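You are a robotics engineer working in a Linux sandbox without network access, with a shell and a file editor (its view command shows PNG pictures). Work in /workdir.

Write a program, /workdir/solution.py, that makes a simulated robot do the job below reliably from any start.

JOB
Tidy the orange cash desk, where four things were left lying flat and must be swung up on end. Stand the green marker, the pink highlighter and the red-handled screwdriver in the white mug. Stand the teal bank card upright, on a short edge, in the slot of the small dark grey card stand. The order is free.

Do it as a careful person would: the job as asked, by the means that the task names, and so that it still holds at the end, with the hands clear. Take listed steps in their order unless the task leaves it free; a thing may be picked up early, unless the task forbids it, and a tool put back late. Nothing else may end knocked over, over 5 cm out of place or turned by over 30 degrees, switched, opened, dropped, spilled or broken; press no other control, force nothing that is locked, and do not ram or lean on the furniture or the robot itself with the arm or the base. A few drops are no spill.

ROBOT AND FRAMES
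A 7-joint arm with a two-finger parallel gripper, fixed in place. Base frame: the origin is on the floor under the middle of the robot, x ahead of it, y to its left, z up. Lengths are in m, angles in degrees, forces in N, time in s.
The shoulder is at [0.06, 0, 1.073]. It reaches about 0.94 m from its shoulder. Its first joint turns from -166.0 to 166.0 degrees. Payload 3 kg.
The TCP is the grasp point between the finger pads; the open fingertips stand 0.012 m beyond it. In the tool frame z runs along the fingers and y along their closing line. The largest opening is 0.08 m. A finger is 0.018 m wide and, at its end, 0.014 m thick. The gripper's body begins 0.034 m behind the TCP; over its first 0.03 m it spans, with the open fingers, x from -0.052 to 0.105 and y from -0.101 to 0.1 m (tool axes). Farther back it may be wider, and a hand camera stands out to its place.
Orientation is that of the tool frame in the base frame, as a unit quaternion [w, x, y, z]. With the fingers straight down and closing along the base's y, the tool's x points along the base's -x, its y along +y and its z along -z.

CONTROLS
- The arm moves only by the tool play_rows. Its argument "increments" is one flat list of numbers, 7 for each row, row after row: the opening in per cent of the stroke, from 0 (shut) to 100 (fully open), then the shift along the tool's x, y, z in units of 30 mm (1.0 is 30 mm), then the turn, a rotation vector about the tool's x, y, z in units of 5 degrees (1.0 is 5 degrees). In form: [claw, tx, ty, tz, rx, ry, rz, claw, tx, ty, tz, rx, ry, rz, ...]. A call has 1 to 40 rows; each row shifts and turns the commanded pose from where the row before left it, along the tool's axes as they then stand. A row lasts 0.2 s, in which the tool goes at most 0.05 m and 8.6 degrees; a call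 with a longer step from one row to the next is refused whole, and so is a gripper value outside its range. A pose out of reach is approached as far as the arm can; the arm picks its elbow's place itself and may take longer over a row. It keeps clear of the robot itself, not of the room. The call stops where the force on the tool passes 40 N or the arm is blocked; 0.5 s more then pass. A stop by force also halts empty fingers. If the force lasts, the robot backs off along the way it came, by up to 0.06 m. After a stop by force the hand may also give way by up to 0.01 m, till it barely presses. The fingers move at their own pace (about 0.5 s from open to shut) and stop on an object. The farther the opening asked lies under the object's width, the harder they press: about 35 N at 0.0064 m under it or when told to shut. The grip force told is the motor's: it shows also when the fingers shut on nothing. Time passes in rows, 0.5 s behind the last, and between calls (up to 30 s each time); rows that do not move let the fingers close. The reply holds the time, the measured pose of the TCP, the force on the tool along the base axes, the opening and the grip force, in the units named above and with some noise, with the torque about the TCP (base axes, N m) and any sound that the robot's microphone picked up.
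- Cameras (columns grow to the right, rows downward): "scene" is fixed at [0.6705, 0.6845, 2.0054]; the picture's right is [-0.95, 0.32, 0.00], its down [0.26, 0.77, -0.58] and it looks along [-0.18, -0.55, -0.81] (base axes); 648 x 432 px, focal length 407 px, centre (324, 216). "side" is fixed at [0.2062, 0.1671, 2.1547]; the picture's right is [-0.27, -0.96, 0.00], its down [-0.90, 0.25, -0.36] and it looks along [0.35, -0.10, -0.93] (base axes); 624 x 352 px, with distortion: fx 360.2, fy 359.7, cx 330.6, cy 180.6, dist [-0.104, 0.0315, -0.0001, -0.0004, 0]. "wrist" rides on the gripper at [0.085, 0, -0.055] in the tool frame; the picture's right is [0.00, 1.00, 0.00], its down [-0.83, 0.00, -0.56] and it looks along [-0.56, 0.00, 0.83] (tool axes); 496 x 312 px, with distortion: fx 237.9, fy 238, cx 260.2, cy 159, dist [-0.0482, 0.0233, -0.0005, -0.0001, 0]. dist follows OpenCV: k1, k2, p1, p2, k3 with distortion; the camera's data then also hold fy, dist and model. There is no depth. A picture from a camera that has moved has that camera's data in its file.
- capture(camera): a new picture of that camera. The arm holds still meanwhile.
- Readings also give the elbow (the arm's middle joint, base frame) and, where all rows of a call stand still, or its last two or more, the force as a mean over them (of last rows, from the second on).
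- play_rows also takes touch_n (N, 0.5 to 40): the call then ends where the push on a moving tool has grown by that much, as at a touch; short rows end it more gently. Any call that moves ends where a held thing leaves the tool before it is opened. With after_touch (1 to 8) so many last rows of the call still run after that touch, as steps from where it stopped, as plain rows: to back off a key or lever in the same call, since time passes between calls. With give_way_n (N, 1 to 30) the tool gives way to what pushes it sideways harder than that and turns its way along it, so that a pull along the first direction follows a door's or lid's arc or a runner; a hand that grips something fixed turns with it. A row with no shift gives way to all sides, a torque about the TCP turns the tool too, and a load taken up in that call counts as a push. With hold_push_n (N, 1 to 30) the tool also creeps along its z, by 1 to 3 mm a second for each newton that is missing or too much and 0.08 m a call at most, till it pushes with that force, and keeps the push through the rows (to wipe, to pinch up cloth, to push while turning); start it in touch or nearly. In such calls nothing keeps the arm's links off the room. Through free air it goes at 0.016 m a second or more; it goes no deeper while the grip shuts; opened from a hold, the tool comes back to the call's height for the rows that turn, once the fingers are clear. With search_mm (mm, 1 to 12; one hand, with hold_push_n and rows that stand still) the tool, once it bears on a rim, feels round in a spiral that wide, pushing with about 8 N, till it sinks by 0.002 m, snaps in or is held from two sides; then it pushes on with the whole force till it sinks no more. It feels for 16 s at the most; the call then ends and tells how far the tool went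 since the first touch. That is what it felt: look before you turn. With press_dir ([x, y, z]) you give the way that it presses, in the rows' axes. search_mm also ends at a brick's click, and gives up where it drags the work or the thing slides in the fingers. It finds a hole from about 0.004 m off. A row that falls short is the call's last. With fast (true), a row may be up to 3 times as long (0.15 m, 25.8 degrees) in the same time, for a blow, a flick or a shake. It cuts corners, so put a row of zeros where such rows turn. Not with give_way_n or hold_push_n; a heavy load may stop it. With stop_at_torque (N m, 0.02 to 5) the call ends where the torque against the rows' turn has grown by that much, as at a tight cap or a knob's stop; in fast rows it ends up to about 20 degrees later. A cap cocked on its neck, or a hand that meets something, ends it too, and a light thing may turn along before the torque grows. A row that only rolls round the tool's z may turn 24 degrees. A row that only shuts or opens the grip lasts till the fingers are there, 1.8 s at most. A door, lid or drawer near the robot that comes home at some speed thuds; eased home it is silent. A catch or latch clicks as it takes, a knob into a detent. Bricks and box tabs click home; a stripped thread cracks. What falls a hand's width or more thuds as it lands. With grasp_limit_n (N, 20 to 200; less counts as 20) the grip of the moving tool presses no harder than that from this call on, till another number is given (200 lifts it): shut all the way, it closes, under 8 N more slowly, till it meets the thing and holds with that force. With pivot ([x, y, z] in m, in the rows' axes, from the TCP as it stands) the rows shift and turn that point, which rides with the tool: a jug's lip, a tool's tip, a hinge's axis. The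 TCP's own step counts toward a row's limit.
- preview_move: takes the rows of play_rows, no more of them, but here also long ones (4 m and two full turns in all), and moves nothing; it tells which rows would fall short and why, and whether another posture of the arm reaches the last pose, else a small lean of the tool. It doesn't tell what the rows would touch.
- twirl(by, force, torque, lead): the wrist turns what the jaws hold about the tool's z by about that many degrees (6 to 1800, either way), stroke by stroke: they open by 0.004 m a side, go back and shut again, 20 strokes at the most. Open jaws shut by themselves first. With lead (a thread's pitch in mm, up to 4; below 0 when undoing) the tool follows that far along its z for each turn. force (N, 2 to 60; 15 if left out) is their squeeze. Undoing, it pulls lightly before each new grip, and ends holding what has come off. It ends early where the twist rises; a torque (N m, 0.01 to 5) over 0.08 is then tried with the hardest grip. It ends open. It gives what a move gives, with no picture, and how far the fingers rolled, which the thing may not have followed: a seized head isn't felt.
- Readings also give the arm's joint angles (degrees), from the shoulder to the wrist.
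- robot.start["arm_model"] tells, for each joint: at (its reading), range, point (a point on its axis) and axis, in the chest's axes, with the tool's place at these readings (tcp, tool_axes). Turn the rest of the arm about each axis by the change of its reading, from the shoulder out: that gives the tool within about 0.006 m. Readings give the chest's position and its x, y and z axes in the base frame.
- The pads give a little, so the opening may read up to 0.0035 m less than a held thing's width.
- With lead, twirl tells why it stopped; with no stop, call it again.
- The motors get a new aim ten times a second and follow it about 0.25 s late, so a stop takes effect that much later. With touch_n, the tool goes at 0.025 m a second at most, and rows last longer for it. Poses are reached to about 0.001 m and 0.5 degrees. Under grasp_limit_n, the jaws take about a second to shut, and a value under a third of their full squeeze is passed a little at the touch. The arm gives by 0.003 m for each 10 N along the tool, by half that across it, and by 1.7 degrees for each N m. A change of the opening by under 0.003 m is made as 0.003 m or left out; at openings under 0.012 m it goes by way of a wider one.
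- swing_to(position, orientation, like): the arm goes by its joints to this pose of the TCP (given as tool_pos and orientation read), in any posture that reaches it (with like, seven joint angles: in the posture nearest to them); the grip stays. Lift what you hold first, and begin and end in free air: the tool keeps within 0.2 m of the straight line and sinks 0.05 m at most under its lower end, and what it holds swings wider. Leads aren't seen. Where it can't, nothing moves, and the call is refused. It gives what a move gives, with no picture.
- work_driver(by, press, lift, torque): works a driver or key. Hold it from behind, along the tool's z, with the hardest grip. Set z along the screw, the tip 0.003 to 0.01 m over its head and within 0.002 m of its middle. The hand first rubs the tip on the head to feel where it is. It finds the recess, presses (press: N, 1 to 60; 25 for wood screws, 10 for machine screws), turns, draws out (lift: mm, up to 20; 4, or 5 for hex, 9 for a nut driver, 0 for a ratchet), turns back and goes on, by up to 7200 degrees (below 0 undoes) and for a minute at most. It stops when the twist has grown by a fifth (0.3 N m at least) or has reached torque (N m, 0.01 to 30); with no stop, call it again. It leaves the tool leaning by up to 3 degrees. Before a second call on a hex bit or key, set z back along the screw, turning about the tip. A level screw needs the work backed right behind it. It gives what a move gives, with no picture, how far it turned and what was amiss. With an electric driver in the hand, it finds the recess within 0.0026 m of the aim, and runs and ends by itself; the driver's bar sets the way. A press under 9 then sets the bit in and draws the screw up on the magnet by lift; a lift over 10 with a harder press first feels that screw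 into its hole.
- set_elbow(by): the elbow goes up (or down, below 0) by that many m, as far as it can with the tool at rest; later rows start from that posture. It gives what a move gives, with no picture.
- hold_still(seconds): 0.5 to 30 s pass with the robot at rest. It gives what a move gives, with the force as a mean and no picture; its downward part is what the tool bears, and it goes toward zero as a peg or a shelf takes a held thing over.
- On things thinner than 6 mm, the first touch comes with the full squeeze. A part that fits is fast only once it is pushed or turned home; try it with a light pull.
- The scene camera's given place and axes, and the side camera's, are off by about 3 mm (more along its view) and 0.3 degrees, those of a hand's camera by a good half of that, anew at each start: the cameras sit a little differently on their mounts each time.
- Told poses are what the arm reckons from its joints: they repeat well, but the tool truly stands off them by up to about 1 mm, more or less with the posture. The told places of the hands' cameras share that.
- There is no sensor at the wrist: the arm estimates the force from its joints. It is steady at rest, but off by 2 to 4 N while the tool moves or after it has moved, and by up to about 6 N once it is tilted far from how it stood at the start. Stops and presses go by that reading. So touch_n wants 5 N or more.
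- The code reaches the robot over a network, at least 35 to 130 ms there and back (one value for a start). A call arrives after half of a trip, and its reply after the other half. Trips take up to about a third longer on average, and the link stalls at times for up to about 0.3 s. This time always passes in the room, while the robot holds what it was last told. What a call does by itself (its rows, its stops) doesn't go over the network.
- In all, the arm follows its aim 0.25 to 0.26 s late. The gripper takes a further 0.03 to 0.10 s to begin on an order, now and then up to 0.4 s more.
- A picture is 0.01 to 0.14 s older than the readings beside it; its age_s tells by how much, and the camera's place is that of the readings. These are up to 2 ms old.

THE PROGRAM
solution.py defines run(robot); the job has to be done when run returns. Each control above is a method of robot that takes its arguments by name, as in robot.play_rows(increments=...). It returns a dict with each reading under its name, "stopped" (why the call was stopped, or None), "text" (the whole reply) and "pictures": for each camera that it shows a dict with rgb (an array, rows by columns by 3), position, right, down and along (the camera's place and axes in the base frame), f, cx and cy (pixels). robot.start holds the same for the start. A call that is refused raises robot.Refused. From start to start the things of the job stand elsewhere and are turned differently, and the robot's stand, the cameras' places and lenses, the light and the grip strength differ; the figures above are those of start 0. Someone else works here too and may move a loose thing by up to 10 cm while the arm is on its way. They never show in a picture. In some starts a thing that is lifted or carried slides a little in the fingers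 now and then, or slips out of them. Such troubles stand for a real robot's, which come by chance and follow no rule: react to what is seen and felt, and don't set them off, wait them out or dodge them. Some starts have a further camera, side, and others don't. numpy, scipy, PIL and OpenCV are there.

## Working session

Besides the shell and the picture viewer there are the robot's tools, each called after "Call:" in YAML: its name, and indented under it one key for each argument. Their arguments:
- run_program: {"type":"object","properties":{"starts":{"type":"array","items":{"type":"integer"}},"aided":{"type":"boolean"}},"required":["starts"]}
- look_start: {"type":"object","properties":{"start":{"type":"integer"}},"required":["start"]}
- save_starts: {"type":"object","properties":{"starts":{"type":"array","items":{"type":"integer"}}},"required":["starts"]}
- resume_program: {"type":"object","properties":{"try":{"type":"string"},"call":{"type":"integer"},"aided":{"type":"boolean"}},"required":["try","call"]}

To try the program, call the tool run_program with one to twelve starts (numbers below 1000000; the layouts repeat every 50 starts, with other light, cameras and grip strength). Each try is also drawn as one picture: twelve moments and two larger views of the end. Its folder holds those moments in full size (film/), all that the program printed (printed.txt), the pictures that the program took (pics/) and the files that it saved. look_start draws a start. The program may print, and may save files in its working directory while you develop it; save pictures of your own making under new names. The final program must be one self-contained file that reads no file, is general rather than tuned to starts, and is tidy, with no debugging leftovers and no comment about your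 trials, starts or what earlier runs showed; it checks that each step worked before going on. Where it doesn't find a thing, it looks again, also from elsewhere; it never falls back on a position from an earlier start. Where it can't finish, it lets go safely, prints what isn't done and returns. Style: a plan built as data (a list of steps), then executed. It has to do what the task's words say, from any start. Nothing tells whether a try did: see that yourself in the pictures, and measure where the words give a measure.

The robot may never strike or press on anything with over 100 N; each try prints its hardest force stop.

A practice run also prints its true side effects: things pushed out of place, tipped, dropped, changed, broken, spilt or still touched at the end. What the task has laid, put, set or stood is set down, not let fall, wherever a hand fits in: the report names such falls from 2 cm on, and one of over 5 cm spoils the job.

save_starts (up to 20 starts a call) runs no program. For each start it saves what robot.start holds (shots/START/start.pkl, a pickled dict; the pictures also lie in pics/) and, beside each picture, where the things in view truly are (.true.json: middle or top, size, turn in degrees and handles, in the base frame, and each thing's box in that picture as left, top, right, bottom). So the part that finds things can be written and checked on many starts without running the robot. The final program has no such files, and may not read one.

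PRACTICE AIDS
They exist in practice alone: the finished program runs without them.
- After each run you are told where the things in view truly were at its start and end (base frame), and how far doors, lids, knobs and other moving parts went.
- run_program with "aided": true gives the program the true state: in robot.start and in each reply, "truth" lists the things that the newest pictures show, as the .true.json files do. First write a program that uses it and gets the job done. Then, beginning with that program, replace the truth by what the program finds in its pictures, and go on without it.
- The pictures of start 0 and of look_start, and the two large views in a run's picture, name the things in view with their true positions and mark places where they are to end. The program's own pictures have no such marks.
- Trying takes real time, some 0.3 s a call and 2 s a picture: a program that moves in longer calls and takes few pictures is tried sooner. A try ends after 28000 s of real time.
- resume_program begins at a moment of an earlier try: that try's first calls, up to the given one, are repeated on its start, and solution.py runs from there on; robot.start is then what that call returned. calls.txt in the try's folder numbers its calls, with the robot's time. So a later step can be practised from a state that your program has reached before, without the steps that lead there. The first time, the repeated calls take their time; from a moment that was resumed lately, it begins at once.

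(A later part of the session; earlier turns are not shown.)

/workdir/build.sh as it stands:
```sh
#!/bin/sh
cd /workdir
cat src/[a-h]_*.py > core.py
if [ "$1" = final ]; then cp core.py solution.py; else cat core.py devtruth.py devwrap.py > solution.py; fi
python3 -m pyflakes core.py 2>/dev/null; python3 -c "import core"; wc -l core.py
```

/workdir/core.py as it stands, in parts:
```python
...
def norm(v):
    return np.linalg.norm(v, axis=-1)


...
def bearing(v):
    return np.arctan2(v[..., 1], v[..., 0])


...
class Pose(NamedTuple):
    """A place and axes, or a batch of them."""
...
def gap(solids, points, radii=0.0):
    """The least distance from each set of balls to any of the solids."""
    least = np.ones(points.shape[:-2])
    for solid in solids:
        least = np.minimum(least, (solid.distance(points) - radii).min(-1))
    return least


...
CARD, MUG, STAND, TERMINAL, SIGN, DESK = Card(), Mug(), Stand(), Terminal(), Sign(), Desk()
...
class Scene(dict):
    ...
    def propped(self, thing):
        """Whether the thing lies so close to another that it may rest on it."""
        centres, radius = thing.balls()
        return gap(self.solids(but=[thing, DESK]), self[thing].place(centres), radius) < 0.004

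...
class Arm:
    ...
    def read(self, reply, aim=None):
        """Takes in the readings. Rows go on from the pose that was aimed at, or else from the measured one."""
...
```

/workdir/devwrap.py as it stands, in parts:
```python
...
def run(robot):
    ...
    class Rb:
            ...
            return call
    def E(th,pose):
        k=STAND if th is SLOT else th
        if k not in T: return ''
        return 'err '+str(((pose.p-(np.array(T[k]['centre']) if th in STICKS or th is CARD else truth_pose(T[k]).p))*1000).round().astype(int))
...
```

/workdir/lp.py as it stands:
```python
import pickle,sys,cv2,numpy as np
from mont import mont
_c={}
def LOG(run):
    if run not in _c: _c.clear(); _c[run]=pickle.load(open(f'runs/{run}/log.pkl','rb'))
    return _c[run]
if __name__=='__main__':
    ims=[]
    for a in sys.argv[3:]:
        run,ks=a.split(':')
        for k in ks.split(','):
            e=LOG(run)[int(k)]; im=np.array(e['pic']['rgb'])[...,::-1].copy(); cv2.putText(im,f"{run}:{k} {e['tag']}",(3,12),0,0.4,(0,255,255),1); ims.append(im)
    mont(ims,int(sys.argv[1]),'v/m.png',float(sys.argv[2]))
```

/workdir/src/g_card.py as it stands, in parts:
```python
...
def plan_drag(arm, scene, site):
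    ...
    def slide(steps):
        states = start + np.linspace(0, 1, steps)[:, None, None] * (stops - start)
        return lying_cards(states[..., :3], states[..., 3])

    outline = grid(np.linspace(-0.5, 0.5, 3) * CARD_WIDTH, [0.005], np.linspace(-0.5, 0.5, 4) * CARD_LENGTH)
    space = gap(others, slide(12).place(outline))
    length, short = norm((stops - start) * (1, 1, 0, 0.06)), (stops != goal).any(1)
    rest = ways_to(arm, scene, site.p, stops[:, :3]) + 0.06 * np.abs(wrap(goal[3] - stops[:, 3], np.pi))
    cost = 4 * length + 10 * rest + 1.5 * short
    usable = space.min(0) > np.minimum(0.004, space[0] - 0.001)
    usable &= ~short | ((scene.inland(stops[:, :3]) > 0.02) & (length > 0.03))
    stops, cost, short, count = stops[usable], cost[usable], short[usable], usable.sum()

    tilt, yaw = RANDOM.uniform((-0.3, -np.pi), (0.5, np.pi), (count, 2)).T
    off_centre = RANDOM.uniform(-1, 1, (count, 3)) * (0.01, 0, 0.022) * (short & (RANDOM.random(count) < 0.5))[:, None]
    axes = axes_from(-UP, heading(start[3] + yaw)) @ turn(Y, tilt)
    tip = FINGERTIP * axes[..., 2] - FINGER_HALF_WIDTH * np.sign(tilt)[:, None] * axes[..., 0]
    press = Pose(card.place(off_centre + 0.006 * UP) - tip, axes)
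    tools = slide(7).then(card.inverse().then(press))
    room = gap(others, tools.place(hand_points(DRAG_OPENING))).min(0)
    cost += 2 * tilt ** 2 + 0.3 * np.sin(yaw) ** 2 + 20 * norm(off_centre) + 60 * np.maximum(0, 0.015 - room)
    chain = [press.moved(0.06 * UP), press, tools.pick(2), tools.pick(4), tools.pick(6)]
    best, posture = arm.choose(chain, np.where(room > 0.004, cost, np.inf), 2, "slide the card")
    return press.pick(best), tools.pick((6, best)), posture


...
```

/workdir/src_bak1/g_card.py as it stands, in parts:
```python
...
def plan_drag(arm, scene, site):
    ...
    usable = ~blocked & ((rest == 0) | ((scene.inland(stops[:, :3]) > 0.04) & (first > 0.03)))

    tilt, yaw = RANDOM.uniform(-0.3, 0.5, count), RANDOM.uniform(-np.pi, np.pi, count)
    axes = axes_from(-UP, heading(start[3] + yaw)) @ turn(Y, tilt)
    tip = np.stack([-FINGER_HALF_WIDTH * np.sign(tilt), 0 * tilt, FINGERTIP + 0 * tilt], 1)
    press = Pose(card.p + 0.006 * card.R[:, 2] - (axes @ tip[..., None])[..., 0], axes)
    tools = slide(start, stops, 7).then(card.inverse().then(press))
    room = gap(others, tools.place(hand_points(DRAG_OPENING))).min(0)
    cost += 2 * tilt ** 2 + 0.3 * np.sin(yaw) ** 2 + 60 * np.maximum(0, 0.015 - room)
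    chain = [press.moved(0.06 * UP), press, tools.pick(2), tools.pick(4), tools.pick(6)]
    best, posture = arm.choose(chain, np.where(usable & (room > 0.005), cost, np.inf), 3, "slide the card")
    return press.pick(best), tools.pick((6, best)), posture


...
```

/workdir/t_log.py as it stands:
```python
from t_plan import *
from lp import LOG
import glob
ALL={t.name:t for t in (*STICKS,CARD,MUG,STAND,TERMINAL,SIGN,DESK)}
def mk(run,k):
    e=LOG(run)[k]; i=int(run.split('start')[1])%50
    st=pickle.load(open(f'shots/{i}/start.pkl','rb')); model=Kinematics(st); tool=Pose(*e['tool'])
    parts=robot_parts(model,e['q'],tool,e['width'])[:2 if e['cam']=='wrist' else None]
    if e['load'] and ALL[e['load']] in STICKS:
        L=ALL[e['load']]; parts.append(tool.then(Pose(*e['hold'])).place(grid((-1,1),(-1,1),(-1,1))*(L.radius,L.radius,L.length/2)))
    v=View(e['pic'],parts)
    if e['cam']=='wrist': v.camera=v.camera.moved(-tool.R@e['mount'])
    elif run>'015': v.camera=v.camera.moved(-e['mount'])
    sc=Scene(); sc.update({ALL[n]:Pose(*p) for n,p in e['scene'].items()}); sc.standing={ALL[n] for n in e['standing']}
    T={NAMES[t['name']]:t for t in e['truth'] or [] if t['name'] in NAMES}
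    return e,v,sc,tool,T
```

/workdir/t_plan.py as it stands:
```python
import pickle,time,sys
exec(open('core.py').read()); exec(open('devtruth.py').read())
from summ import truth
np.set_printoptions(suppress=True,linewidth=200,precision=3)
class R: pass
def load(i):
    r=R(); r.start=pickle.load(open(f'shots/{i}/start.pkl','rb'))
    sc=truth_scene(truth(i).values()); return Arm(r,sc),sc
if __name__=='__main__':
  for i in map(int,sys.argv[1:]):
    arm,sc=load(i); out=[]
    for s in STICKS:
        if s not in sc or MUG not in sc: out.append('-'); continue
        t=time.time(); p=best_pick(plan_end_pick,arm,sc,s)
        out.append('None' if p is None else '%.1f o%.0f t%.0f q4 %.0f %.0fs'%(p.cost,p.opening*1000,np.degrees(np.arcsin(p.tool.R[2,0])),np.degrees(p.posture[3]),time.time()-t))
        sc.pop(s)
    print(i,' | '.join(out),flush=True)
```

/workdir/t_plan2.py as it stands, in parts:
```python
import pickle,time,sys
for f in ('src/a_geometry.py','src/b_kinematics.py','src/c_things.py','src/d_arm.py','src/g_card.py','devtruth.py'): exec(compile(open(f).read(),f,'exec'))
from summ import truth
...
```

Call:
resume_program:
  try: "025_start21"
  call: 274
  aided: true

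```text
start 21: the program ran to its end; ended at 460 s after 2 calls; force stops 0; side effects: none; picture: runs/028_start21/film.png
truly, at the start (base frame, m): marker pen middle [0.467, 0.213, 1.119], turned 79.0 degrees; mug middle [0.669, 0.283, 1.157], turned 61.0 degrees; highlighter middle [0.511, 0.369, 1.118], turned 92.0 degrees; cross screwdriver middle [0.559, 0.095, 1.117], turned -90.0 degrees; bank card middle [0.387, 0.335, 1.11], turned -90.0 degrees; payment card stand first well top [0.45, -0.155, 1.122], turned -90.0 degrees; card terminal clear key middle [0.397, 0.021, 1.153], slid to -0.0 (shut 0.0, open 0.003); card terminal zero key middle [0.397, -0.005, 1.153], slid to -0.0 (shut 0.0, open 0.003); card terminal enter key middle [0.397, -0.031, 1.153], slid to -0.0 (shut 0.0, open 0.003); card terminal seven key middle [0.423, 0.021, 1.153], slid to -0.0 (shut 0.0, open 0.003); card terminal eight key middle [0.423, -0.005, 1.153], slid to -0.0 (shut 0.0, open 0.003); card terminal nine key middle [0.423, -0.031, 1.153], slid to -0.0 (shut 0.0, open 0.003); card terminal four key middle [0.449, 0.021, 1.153], slid to -0.0 (shut 0.0, open 0.003); card terminal five key middle [0.449, -0.005, 1.153], slid to -0.0 (shut 0.0, open 0.003); card terminal six key middle [0.449, -0.031, 1.153], slid to -0.0 (shut 0.0, open 0.003); card terminal one key middle [0.475, 0.021, 1.153], slid to -0.0 (shut 0.0, open 0.003)
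truly, at the end (base frame, m): marker pen middle [0.651, 0.286, 1.185], turned 124.0 degrees; mug middle [0.669, 0.283, 1.157], turned 61.0 degrees; highlighter middle [0.676, 0.252, 1.178], turned -42.0 degrees; cross screwdriver middle [0.646, 0.246, 1.188], turned 133.0 degrees; bank card middle [0.393, -0.151, 1.117], turned 89.0 degrees; payment card stand first well top [0.45, -0.155, 1.122], turned -90.0 degrees; payment card stand middle [0.45, -0.155, 1.131], turned -90.0 degrees; card terminal six key middle [0.449, -0.031, 1.153], slid to -0.0 (shut 0.0, open 0.003); card terminal three key middle [0.475, -0.031, 1.153], slid to -0.0 (shut 0.0, open 0.003); card terminal nine key middle [0.423, -0.031, 1.153], slid to -0.0 (shut 0.0, open 0.003); card terminal enter key middle [0.397, -0.031, 1.153], slid to -0.0 (shut 0.0, open 0.003); card terminal five key middle [0.449, -0.005, 1.153], slid to -0.0 (shut 0.0, open 0.003); card terminal two key middle [0.475, -0.005, 1.153], slid to -0.0 (shut 0.0, open 0.003); card terminal eight key middle [0.423, -0.005, 1.153], slid to -0.0 (shut 0.0, open 0.003); card terminal zero key middle [0.397, -0.005, 1.153], slid to -0.0 (shut 0.0, open 0.003); card terminal middle [0.48, -0.005, 1.141], turned -90.0 degrees
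truly, parts that move: card terminal clear key slides from 0 (shut) to 3 (open) mm: -0 at the start, -0 to -0 on the way, -0 at the end; card terminal zero key slides from 0 (shut) to 3 (open) mm: -0 at the start, -0 to -0 on the way, -0 at the end; card terminal enter key slides from 0 (shut) to 3 (open) mm: -0 at the start, -0 to -0 on the way, -0 at the end; card terminal seven key slides from 0 (shut) to 3 (open) mm: -0 at the start, -0 to -0 on the way, -0 at the end; card terminal eight key slides from 0 (shut) to 3 (open) mm: -0 at the start, -0 to -0 on the way, -0 at the end; card terminal nine key slides from 0 (shut) to 3 (open) mm: -0 at the start, -0 to -0 on the way, -0 at the end; card terminal four key slides from 0 (shut) to 3 (open) mm: -0 at the start, -0 to -0 on the way, -0 at the end; card terminal five key slides from 0 (shut) to 3 (open) mm: -0 at the start, -0 to -0 on the way, -0 at the end
```

Call:
resume_program:
  try: "025_start30"
  call: 499
  aided: true

```text
start 30: the program ran to its end; ended at 851 s after 2 calls; force stops 0; side effects: none; picture: runs/029_start30/film.png
truly, at the start (base frame, m): marker pen middle [0.684, 0.349, 1.119], turned 89.0 degrees; mug middle [0.795, 0.335, 1.157], turned -140.0 degrees; highlighter middle [0.717, 0.191, 1.118], turned -179.0 degrees; cross screwdriver middle [0.659, 0.145, 1.117], turned -90.0 degrees; bank card middle [0.487, 0.385, 1.11], turned -90.0 degrees; payment card stand first well top [0.55, -0.105, 1.122], turned -90.0 degrees; card terminal enter key middle [0.497, 0.019, 1.153], slid to -0.0 (shut 0.0, open 0.003); card terminal zero key middle [0.497, 0.045, 1.153], slid to -0.0 (shut 0.0, open 0.003); card terminal nine key middle [0.523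, 0.019, 1.153], slid to -0.0 (shut 0.0, open 0.003); card terminal eight key middle [0.523, 0.045, 1.153], slid to -0.0 (shut 0.0, open 0.003); card terminal clear key middle [0.497, 0.071, 1.153], slid to -0.0 (shut 0.0, open 0.003); card terminal six key middle [0.549, 0.019, 1.153], slid to -0.0 (shut 0.0, open 0.003); card terminal seven key middle [0.523, 0.071, 1.153], slid to -0.0 (shut 0.0, open 0.003); card terminal five key middle [0.549, 0.045, 1.153], slid to -0.0 (shut 0.0, open 0.003); card terminal three key middle [0.575, 0.019, 1.153], slid to -0.0 (shut 0.0, open 0.003); card terminal four key middle [0.549, 0.071, 1.153], slid to -0.0 (shut 0.0, open 0.003)
truly, at the end (base frame, m): marker pen middle [0.809, 0.325, 1.185], turned 87.0 degrees; mug middle [0.795, 0.335, 1.157], turned -140.0 degrees; highlighter middle [0.808, 0.369, 1.178], turned 91.0 degrees; cross screwdriver middle [0.785, 0.341, 1.187], turned 95.0 degrees; bank card middle [0.6, -0.149, 1.118], turned -62.0 degrees; payment card stand first well top [0.55, -0.105, 1.122], turned -90.0 degrees; card terminal three key middle [0.573, 0.052, 1.153], slid to -0.0 (shut 0.0, open 0.003); card terminal two key middle [0.574, 0.078, 1.153], slid to -0.0 (shut 0.0, open 0.003); card terminal six key middle [0.547, 0.053, 1.153], slid to -0.0 (shut 0.0, open 0.003); card terminal middle [0.579, 0.078, 1.141], turned -92.0 degrees; payment card stand middle [0.55, -0.105, 1.131], turned -90.0 degrees; card terminal five key middle [0.548, 0.079, 1.153], slid to -0.0 (shut 0.0, open 0.003); card terminal one key middle [0.575, 0.104, 1.153], slid to -0.0 (shut 0.0, open 0.003); card terminal nine key middle [0.521, 0.054, 1.153], slid to -0.0 (shut 0.0, open 0.003); card terminal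 four key middle [0.549, 0.105, 1.153], slid to -0.0 (shut 0.0, open 0.003); card terminal eight key middle [0.522, 0.08, 1.153], slid to -0.0 (shut 0.0, open 0.003)
truly, parts that move: card terminal enter key slides from 0 (shut) to 3 (open) mm: -0 at the start, -0 to -0 on the way, -0 at the end; card terminal zero key slides from 0 (shut) to 3 (open) mm: -0 at the start, -0 to -0 on the way, -0 at the end; card terminal nine key slides from 0 (shut) to 3 (open) mm: -0 at the start, -0 to -0 on the way, -0 at the end; card terminal eight key slides from 0 (shut) to 3 (open) mm: -0 at the start, -0 to -0 on the way, -0 at the end; card terminal clear key slides from 0 (shut) to 3 (open) mm: -0 at the start, -0 to -0 on the way, -0 at the end; card terminal six key slides from 0 (shut) to 3 (open) mm: -0 at the start, -0 to -0 on the way, -0 at the end; card terminal seven key slides from 0 (shut) to 3 (open) mm: -0 at the start, -0 to -0 on the way, -0 at the end; card terminal five key slides from 0 (shut) to 3 (open) mm: -0 at the start, -0 to -0 on the way, -0 at the end
```

```bash
cd /workdir && for r in 028_start21 029_start30; do echo == $r; sed -n '/locate teal/,$p' runs/$r/out.txt | cut -c1-170 | head -50; done
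```

```text
== 028_start21
== 029_start30
```

```bash
cd /workdir && tail -4 runs/028_start21/out.txt | cut -c1-120; cat runs/028_start21/printed.txt | head; ls runs/028_start21 runs/028_start21/pics; tail -3 runs/028_start21/calls.txt; ls runs/025_start21/pics | sed -n '90,100p'
```

```text
    LOG.append(dict(tag=J.get('tag'),cam=c,pic=r['pictures'][c],truth=r.get('truth'),q=a.q,tool=tuple(a.tool),width=a.wi
                                                                                                                        
KeyError: 'wrist'
END 460.0 [('green', [1.116, 1.253], 99), ('cool', [1.11, 1.205], 0), ('pink', [1.116, 1.24], 84), ('red', [1.116, 1.26]
runs/028_start21:
calls.txt
film
film.png
log.pkl
out.txt
pics
printed.txt
solution.py

runs/028_start21/pics:
315_wrist.json
315_wrist.png
274 458.8 s play_rows
275 460.0 s play_rows
276 460.1 s capture
112_side.png
125_scene.json
125_scene.png
126_side.json
126_side.png
128_scene.json
128_scene.png
129_side.json
129_side.png
136_wrist.json
136_wrist.png
```

```bash
cd /workdir && python3 - <<'EOF'
p='devwrap.py'; s=open(p).read()
s=s.replace("    def E(th,pose):","""    if robot.start['time_s']>0:
        pics={}
        for c in ('scene','side','wrist'):
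            try: pics[c]=robot.capture(camera=c)['pictures'][c]
            except Exception: pass
        Rb.start=dict(robot.start,pictures=pics)
    def E(th,pose):""",1)
open(p,'w').write(s)
EOF
./build.sh
```

```text
1718 core.py
```

Call:
resume_program:
  try: "025_start21"
  call: 274
  aided: true

```text
start 21: the program ran to its end; ended at 820 s after 214 calls; force stops 0; side effects: none; picture: runs/030_start21/film.png
truly, at the start (base frame, m): marker pen middle [0.467, 0.213, 1.119], turned 79.0 degrees; mug middle [0.669, 0.283, 1.157], turned 61.0 degrees; highlighter middle [0.511, 0.369, 1.118], turned 92.0 degrees; cross screwdriver middle [0.559, 0.095, 1.117], turned -90.0 degrees; bank card middle [0.387, 0.335, 1.11], turned -90.0 degrees; payment card stand first well top [0.45, -0.155, 1.122], turned -90.0 degrees; card terminal clear key middle [0.397, 0.021, 1.153], slid to -0.0 (shut 0.0, open 0.003); card terminal zero key middle [0.397, -0.005, 1.153], slid to -0.0 (shut 0.0, open 0.003); card terminal enter key middle [0.397, -0.031, 1.153], slid to -0.0 (shut 0.0, open 0.003); card terminal seven key middle [0.423, 0.021, 1.153], slid to -0.0 (shut 0.0, open 0.003); card terminal eight key middle [0.423, -0.005, 1.153], slid to -0.0 (shut 0.0, open 0.003); card terminal nine key middle [0.423, -0.031, 1.153], slid to -0.0 (shut 0.0, open 0.003); card terminal four key middle [0.449, 0.021, 1.153], slid to -0.0 (shut 0.0, open 0.003); card terminal five key middle [0.449, -0.005, 1.153], slid to -0.0 (shut 0.0, open 0.003); card terminal six key middle [0.449, -0.031, 1.153], slid to -0.0 (shut 0.0, open 0.003); card terminal one key middle [0.475, 0.021, 1.153], slid to -0.0 (shut 0.0, open 0.003)
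truly, at the end (base frame, m): marker pen middle [0.651, 0.286, 1.185], turned 124.0 degrees; mug middle [0.669, 0.283, 1.157], turned 61.0 degrees; highlighter middle [0.676, 0.252, 1.178], turned -42.0 degrees; cross screwdriver middle [0.646, 0.246, 1.188], turned 133.0 degrees; bank card middle [0.46, -0.183, 1.165], turned -80.0 degrees; payment card stand first well top [0.459, -0.182, 1.122], turned -80.0 degrees; card terminal one key middle [0.475, 0.021, 1.153], slid to -0.0 (shut 0.0, open 0.003); card terminal two key middle [0.475, -0.005, 1.153], slid to -0.0 (shut 0.0, open 0.003); card terminal four key middle [0.449, 0.021, 1.153], slid to -0.0 (shut 0.0, open 0.003); card terminal middle [0.48, -0.005, 1.141], turned -90.0 degrees; card terminal three key middle [0.475, -0.031, 1.153], slid to -0.0 (shut 0.0, open 0.003); card terminal five key middle [0.449, -0.005, 1.153], slid to -0.0 (shut 0.0, open 0.003); card terminal seven key middle [0.423, 0.021, 1.153], slid to -0.0 (shut 0.0, open 0.003); card terminal six key middle [0.449, -0.031, 1.153], slid to -0.0 (shut 0.0, open 0.003); card terminal eight key middle [0.423, -0.005, 1.153], slid to -0.0 (shut 0.0, open 0.003); card terminal clear key middle [0.397, 0.021, 1.153], slid to -0.0 (shut 0.0, open 0.003)
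truly, parts that move: card terminal clear key slides from 0 (shut) to 3 (open) mm: -0 at the start, -0 to -0 on the way, -0 at the end; card terminal zero key slides from 0 (shut) to 3 (open) mm: -0 at the start, -0 to -0 on the way, -0 at the end; card terminal enter key slides from 0 (shut) to 3 (open) mm: -0 at the start, -0 to -0 on the way, -0 at the end; card terminal seven key slides from 0 (shut) to 3 (open) mm: -0 at the start, -0 to -0 on the way, -0 at the end; card terminal eight key slides from 0 (shut) to 3 (open) mm: -0 at the start, -0 to -0 on the way, -0 at the end; card terminal nine key slides from 0 (shut) to 3 (open) mm: -0 at the start, -0 to -0 on the way, -0 at the end; card terminal four key slides from 0 (shut) to 3 (open) mm: -0 at the start, -0 to -0 on the way, -0 at the end; card terminal five key slides from 0 (shut) to 3 (open) mm: -0 at the start, -0 to -0 on the way, -0 at the end
```

```bash
cd /workdir && for r in 030_start21; do echo == $r; sed -n '/locate teal/,$p' runs/$r/out.txt | cut -c1-170 | head -50; tail -3 runs/$r/out.txt | cut -c1-100; done
```

```text
== 030_start21
542s cpu56 p19 locate teal
    found card stand [ 0.119 -0.373  0.   ] err [-2 -1  0]
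548s cpu57 p22 slide_over_edge teal
    found teal bank card [ 0.065 -0.37   0.   ] err [ 1 -1 -6]
    scoop [ 0.06  -0.458] [90. 42.] 1.0
    touch [0.3 0.4 7.5]
    touch [0.1 0.  7.5]
    found teal bank card [ 0.063 -0.432  0.   ] err [-1 -1  0]
teal bank card, slide_over_edge: the card stand was moved
585s cpu67 p29 locate teal
    found card stand [ 0.129 -0.401  0.   ] err [-1  0  0]
588s cpu68 p32 slide_over_edge teal
    found teal bank card [ 0.064 -0.431  0.   ] err [-1 -1  0]
    scoop [ 0.06  -0.458] [90. 48.] 1.0
    found teal bank card [ 0.061 -0.457  0.   ] err [-1 -1  0]
    found teal bank card [ 0.061 -0.456  0.   ] err [-1 -1  0]
    found teal bank card [ 0.06  -0.457  0.   ] err [-1 -1  0]
650s cpu81 p44 scoop_up teal
    scoop [ 0.06  -0.457] [93. 42.] 1.0
672s cpu82 p48 square_up teal
    [stop] swing_to the held thing left the tool; the commanded pose is now the measured one [0.5125, -0.1323, 1.2667] [1.8, -2.1, 2.5] 683.2
teal bank card, square_up: the arm did not finish its swing (the held thing left the tool; the commanded pose is now the measured one)
683s cpu83 p48 locate teal
    found card stand [ 0.129 -0.401  0.   ] err [-2 -1  0]
688s cpu84 p52 slide_over_edge teal
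    found teal bank card [ 0.187 -0.33   0.   ] err [-1 -2  0]
    scoop [ 0.3   -0.458] [90. 42.] 1.0
    found teal bank card [ 0.289 -0.446  0.   ] err [-1 -3  0]
    found teal bank card [ 0.298 -0.456  0.   ] err [ 0 -3  0]
747s cpu96 p64 scoop_up teal
    scoop [ 0.298 -0.456] [90. 42.] 1.0
768s cpu97 p68 square_up teal
    touch [ 0.2 -0.2 17.5]
    [in hand off] [  2.   0. -18.] 0.0011 pic 68
    edge 0.66 err [ 0 -2  0]
    edge hold [ 0.1 -0.3 22. ] 0.0011
788s cpu98 p69 stand_in_slot teal
    slot 0.95 err [-1  0  0]
    touch [ 0.4 -0.1  3.7]
809s cpu99 p70 check_slot teal
813s cpu99 p71 check_all cool
    found white mug [0.331 0.051 0.   ] err [-1 -3  0]
    in mug pink err [ 0  0 -2] lean 11.0 [1.116, 1.24]
    in mug green err [ 1  0 -3] lean 12.0 [1.116, 1.253]
    in mug red err [-2  7 -6] lean 23.0 [1.116, 1.26]
All four things stand where they should.
END 820.2 [('green', [1.116, 1.253], 99), ('cool', [1.11, 1.205], 0), ('pink', [1.116, 1.24], 84), ('red', [1.116, 1.26], 9), ('teal', [1.122, 1.208], 2), ('dark', [1.11,
    in mug red err [-2  7 -6] lean 23.0 [1.116, 1.26]
All four things stand where they should.
END 820.2 [('green', [1.116, 1.253], 99), ('cool', [1.11, 1.205], 0), ('pink', [1.116, 1.24], 84), (
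```

```bash
cd /workdir && python3 - <<'EOF'
p='src/g_card.py'; s=open(p).read()
s=s.replace('''    stops, cost, short, count = stops[usable], cost[usable], short[usable], usable.sum()
''','''    propped = scene.propped(CARD)
    if propped:
        # It is drawn off by the shortest way and by its far end, so as not to take along what it rests on.
        cost += 100 * length + 10 * (space[-1] < 0.005)
    stops, cost, short, count = stops[usable], cost[usable], short[usable], usable.sum()
''')
s=s.replace('''    cost += 2 * tilt ** 2 + 0.3 * np.sin(yaw) ** 2 + 20 * norm(off_centre) + 60 * np.maximum(0, 0.015 - room)
''','''    cost += 2 * tilt ** 2 + 0.3 * np.sin(yaw) ** 2 + 60 * np.maximum(0, 0.015 - room)
    cost += -50 * gap(others, (press.p + tip)[:, None]) if propped else 20 * norm(off_centre)
''')
open(p,'w').write(s)
EOF
./build.sh; (timeout 500 python3 t_mc5.py 3 15 > v/mc4a.txt 2>&1 & timeout 500 python3 t_mc5.py 4 15 > v/mc4b.txt 2>&1; wait; cat v/mc4a.txt v/mc4b.txt | grep -v "\] [0-9]*,-46 pitch")
```

```text
1723 core.py
32 r0.39 [ 0.06  -0.375] 3,-41 6,-46 pitch 42 skew 0 7s
3 r0.51 [ 0.178 -0.376] 20,-40 19,-45 18,-46 pitch 42 skew 0 10s
38 r0.41 [ 0.072 -0.376] 3,-38 5,-43 6,-46 pitch 42 skew 0 8s
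20 r0.51 [ 0.183 -0.371] 21,-39 18,-46 pitch 42 skew 0 11s
38 r0.39 [ 0.063 -0.355] 4,-34 4,-44 6,-46 pitch 42 skew 0 11s
30 r0.56 [ 0.176 -0.369] 21,-39 20,-45 18,-46 pitch 42 skew 0 12s
7 r0.36 [ 0.051 -0.379] 4,-40 6,-46 pitch 42 skew 0 7s
21 r0.48 [ 0.187 -0.372] 20,-40 19,-44 18,-46 pitch 42 skew 0 15s
11 r0.36 [ 0.06  -0.369] 4,-39 4,-45 6,-46 pitch 42 skew 10 11s
27 r0.48 [ 0.184 -0.369] 22,-37 18,-46 pitch 42 skew 0 13s
29 r0.36 [ 0.054 -0.372] 4,-42 6,-46 pitch 42 skew 0 6s
37 r0.46 [ 0.188 -0.367] 22,-36 26,-46 pitch 42 skew 0 12s
14 r0.37 [ 0.062 -0.385] 5,-42 6,-46 pitch 42 skew 0 9s
6 r0.55 [ 0.181 -0.357] 20,-34 21,-44 18,-46 pitch 42 skew 0 13s
38 r0.39 [ 0.061 -0.341] 3,-35 5,-44 6,-46 pitch 42 skew 0 11s
6 r0.55 [ 0.18 -0.36] 21,-37 21,-43 18,-46 pitch 42 skew 0 13s
19 r0.39 [ 0.068 -0.384] 3,-38 4,-42 6,-46 pitch 42 skew 0 12s
16 r0.52 [ 0.185 -0.384] 20,-41 22,-46 pitch 42 skew 0 12s
37 r0.34 [ 0.058 -0.39 ] 5,-43 6,-46 pitch 42 skew 10 9s
2 r0.48 [ 0.181 -0.355] 21,-38 22,-46 pitch 42 skew 0 12s
```

Call:
resume_program:
  try: "025_start30"
  call: 499
  aided: true

```text
start 30: the program ran to its end; ended at 1189 s after 197 calls; force stops 0; side effects: none; picture: runs/031_start30/film.png
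truly, at the start (base frame, m): marker pen middle [0.684, 0.349, 1.119], turned 89.0 degrees; mug middle [0.795, 0.335, 1.157], turned -140.0 degrees; highlighter middle [0.717, 0.191, 1.118], turned -179.0 degrees; cross screwdriver middle [0.659, 0.145, 1.117], turned -90.0 degrees; bank card middle [0.487, 0.385, 1.11], turned -90.0 degrees; payment card stand first well top [0.55, -0.105, 1.122], turned -90.0 degrees; card terminal enter key middle [0.497, 0.019, 1.153], slid to -0.0 (shut 0.0, open 0.003); card terminal zero key middle [0.497, 0.045, 1.153], slid to -0.0 (shut 0.0, open 0.003); card terminal nine key middle [0.523, 0.019, 1.153], slid to -0.0 (shut 0.0, open 0.003); card terminal eight key middle [0.523, 0.045, 1.153], slid to -0.0 (shut 0.0, open 0.003); card terminal clear key middle [0.497, 0.071, 1.153], slid to -0.0 (shut 0.0, open 0.003); card terminal six key middle [0.549, 0.019, 1.153], slid to -0.0 (shut 0.0, open 0.003); card terminal seven key middle [0.523, 0.071, 1.153], slid to -0.0 (shut 0.0, open 0.003); card terminal five key middle [0.549, 0.045, 1.153], slid to -0.0 (shut 0.0, open 0.003); card terminal three key middle [0.575, 0.019, 1.153], slid to -0.0 (shut 0.0, open 0.003); card terminal four key middle [0.549, 0.071, 1.153], slid to -0.0 (shut 0.0, open 0.003)
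truly, at the end (base frame, m): marker pen middle [0.809, 0.325, 1.185], turned 87.0 degrees; mug middle [0.795, 0.335, 1.157], turned -140.0 degrees; highlighter middle [0.808, 0.369, 1.178], turned 91.0 degrees; cross screwdriver middle [0.785, 0.341, 1.187], turned 95.0 degrees; bank card middle [0.548, -0.108, 1.165], turned 90.0 degrees; payment card stand first well top [0.55, -0.109, 1.122], turned -90.0 degrees; card terminal one key middle [0.575, 0.104, 1.153], slid to -0.0 (shut 0.0, open 0.003); card terminal four key middle [0.549, 0.105, 1.153], slid to -0.0 (shut 0.0, open 0.003); card terminal two key middle [0.574, 0.078, 1.153], slid to -0.0 (shut 0.0, open 0.003); card terminal middle [0.579, 0.078, 1.141], turned -92.0 degrees; card terminal seven key middle [0.523, 0.106, 1.153], slid to -0.0 (shut 0.0, open 0.003); card terminal five key middle [0.548, 0.079, 1.153], slid to -0.0 (shut 0.0, open 0.003); card terminal three key middle [0.573, 0.052, 1.153], slid to -0.0 (shut 0.0, open 0.003); card terminal eight key middle [0.522, 0.08, 1.153], slid to -0.0 (shut 0.0, open 0.003); card terminal clear key middle [0.497, 0.107, 1.153], slid to -0.0 (shut 0.0, open 0.003); card terminal six key middle [0.547, 0.053, 1.153], slid to -0.0 (shut 0.0, open 0.003)
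truly, parts that move: card terminal enter key slides from 0 (shut) to 3 (open) mm: -0 at the start, -0 to -0 on the way, -0 at the end; card terminal zero key slides from 0 (shut) to 3 (open) mm: -0 at the start, -0 to -0 on the way, -0 at the end; card terminal nine key slides from 0 (shut) to 3 (open) mm: -0 at the start, -0 to -0 on the way, -0 at the end; card terminal eight key slides from 0 (shut) to 3 (open) mm: -0 at the start, -0 to -0 on the way, -0 at the end; card terminal clear key slides from 0 (shut) to 3 (open) mm: -0 at the start, -0 to -0 on the way, -0 at the end; card terminal six key slides from 0 (shut) to 3 (open) mm: -0 at the start, -0 to -0 on the way, -0 at the end; card terminal seven key slides from 0 (shut) to 3 (open) mm: -0 at the start, -0 to -0 on the way, -0 at the end; card terminal five key slides from 0 (shut) to 3 (open) mm: -0 at the start, -0 to -0 on the way, -0 at the end
```

```bash
cd /workdir && for r in 031_start30; do echo == $r; sed -n '/locate teal/,$p' runs/$r/out.txt | cut -c1-140 | head -40; done
```

```text
== 031_start30
951s cpu64 p20 locate teal
    found card stand [ 0.12  -0.368  0.   ] err [0 0 0]
960s cpu65 p23 slide_over_edge teal
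    found teal bank card [ 0.17  -0.412  0.   ] err [ 0  0 -8]
    scoop [ 0.18  -0.458] [90. 42.] 1.0
    touch [-0.1  0.4  5.5]
    touch [-0.1  0.3  5.5]
    found teal bank card [ 0.173 -0.436  0.   ] err [ 1 -1  0]
    found teal bank card [ 0.182 -0.458  0.   ] err [ 2 -1  0]
    found teal bank card [ 0.179 -0.46   0.   ] err [ 1 -1  0]
    found teal bank card [ 0.18 -0.46  0.  ] err [ 1 -1  0]
    found teal bank card [ 0.179 -0.46   0.   ] err [ 1 -2  0]
    found teal bank card [ 0.18  -0.458  0.   ] err [ 1 -1  0]
    found teal bank card [ 0.179 -0.459  0.   ] err [ 0 -1  0]
1113s cpu93 p51 scoop_up teal
    scoop [ 0.179 -0.457] [87. 42.] 1.0
1134s cpu94 p55 square_up teal
    touch [-0.1 -0.3 17. ]
    [in hand off] [  0.  -0. -18.] 0.001 pic 55
    edge 0.62 err [0 0 0]
    edge hold [ 0.1 -0.3 22. ] 0.001
1152s cpu95 p56 stand_in_slot teal
    slot 0.97 err [ 0 -1  0]
    touch [0.1 0.2 3.1]
1174s cpu95 p57 check_slot teal
1178s cpu95 p58 check_all cool
    found white mug [0.381 0.08  0.   ] err [1 0 0]
    in mug pink err [ 2  0 -1] lean 10.0 [1.116, 1.24]
    in mug green err [ 3  1 -3] lean 12.0 [1.116, 1.254]
    in mug red err [ 4 -3 -3] lean 19.0 [1.115, 1.258]
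All four things stand where they should.
END 1188.8 [('green', [1.116, 1.254], 97), ('cool', [1.11, 1.205], 0), ('pink', [1.116, 1.24], 92), ('red', [1.115, 1.258], 13), ('teal', [1
```

```bash
cd /workdir && python3 - <<'EOF'
from t_log import *
for run in ('031_start30','030_start21'):
  for k,e in enumerate(LOG(run)):
    if 'slide' in e['tag'] and e['cam']=='wrist':
        t=[t for t in e['truth'] if t['name']=='bank card']
        tool=Pose(*e['tool']); c=Pose(*e['scene']['teal bank card'])
        if tool.p[2]<1.17: print(k,t and (t[0]['centre'],t[0]['yaw']),'believed',np.degrees(bearing(c.R[:,2])).round(1),'tool yaw',np.degrees(bearing(tool.R[:,0])).round(),'tilt',np.degrees(np.arcsin(tool.R[2,:2])).round(1))
EOF
```

```text
29 ([0.602, -0.168, 1.11], -66.0) believed 24.7 tool yaw -77.0 tilt [1.5 0.1]
33 ([0.61, -0.19, 1.11], -32.0) believed 58.7 tool yaw -98.0 tilt [-0.7 -0. ]
37 ([0.609, -0.192, 1.11], -16.0) believed 74.2 tool yaw -97.0 tilt [ 3.2 -0. ]
41 ([0.609, -0.192, 1.11], -14.0) believed 76.0 tool yaw -95.0 tilt [-2.5 -0.1]
45 ([0.609, -0.192, 1.11], -13.0) believed 77.6 tool yaw -94.0 tilt [ 0.2 -0. ]
49 ([0.609, -0.191, 1.11], -6.0) believed 84.2 tool yaw -82.0 tilt [ 1.6 -0.2]
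38 ([0.391, -0.239, 1.11], 9.0) believed 99.1 tool yaw 84.0 tilt [-3.   0.2]
42 ([0.391, -0.239, 1.11], 6.0) believed 96.0 tool yaw 80.0 tilt [ 9.3 -0.2]
57 ([0.516, -0.111, 1.11], 10.0) believed 99.5 tool yaw -104.0 tilt [3.2 0.2]
62 ([0.619, -0.227, 1.11], 1.0) believed 90.8 tool yaw -90.0 tilt [-1.1  0.1]
```

```bash
cd /workdir && python3 - <<'EOF'
p='src/g_card.py'; s=open(p).read()
s=s.replace('''    cost = 4 * length + 10 * rest + 1.5 * short
''','''    # The card turns with the fingers only while it slides.
    spin = np.maximum(0, np.abs(stops[:, 3] - start[3]) - 10 * norm(stops[:, :3] - card.p))
    cost = 4 * length + 10 * rest + 1.5 * short + 15 * spin
''')
open(p,'w').write(s)
EOF
./build.sh
```

```text
1725 core.py
```

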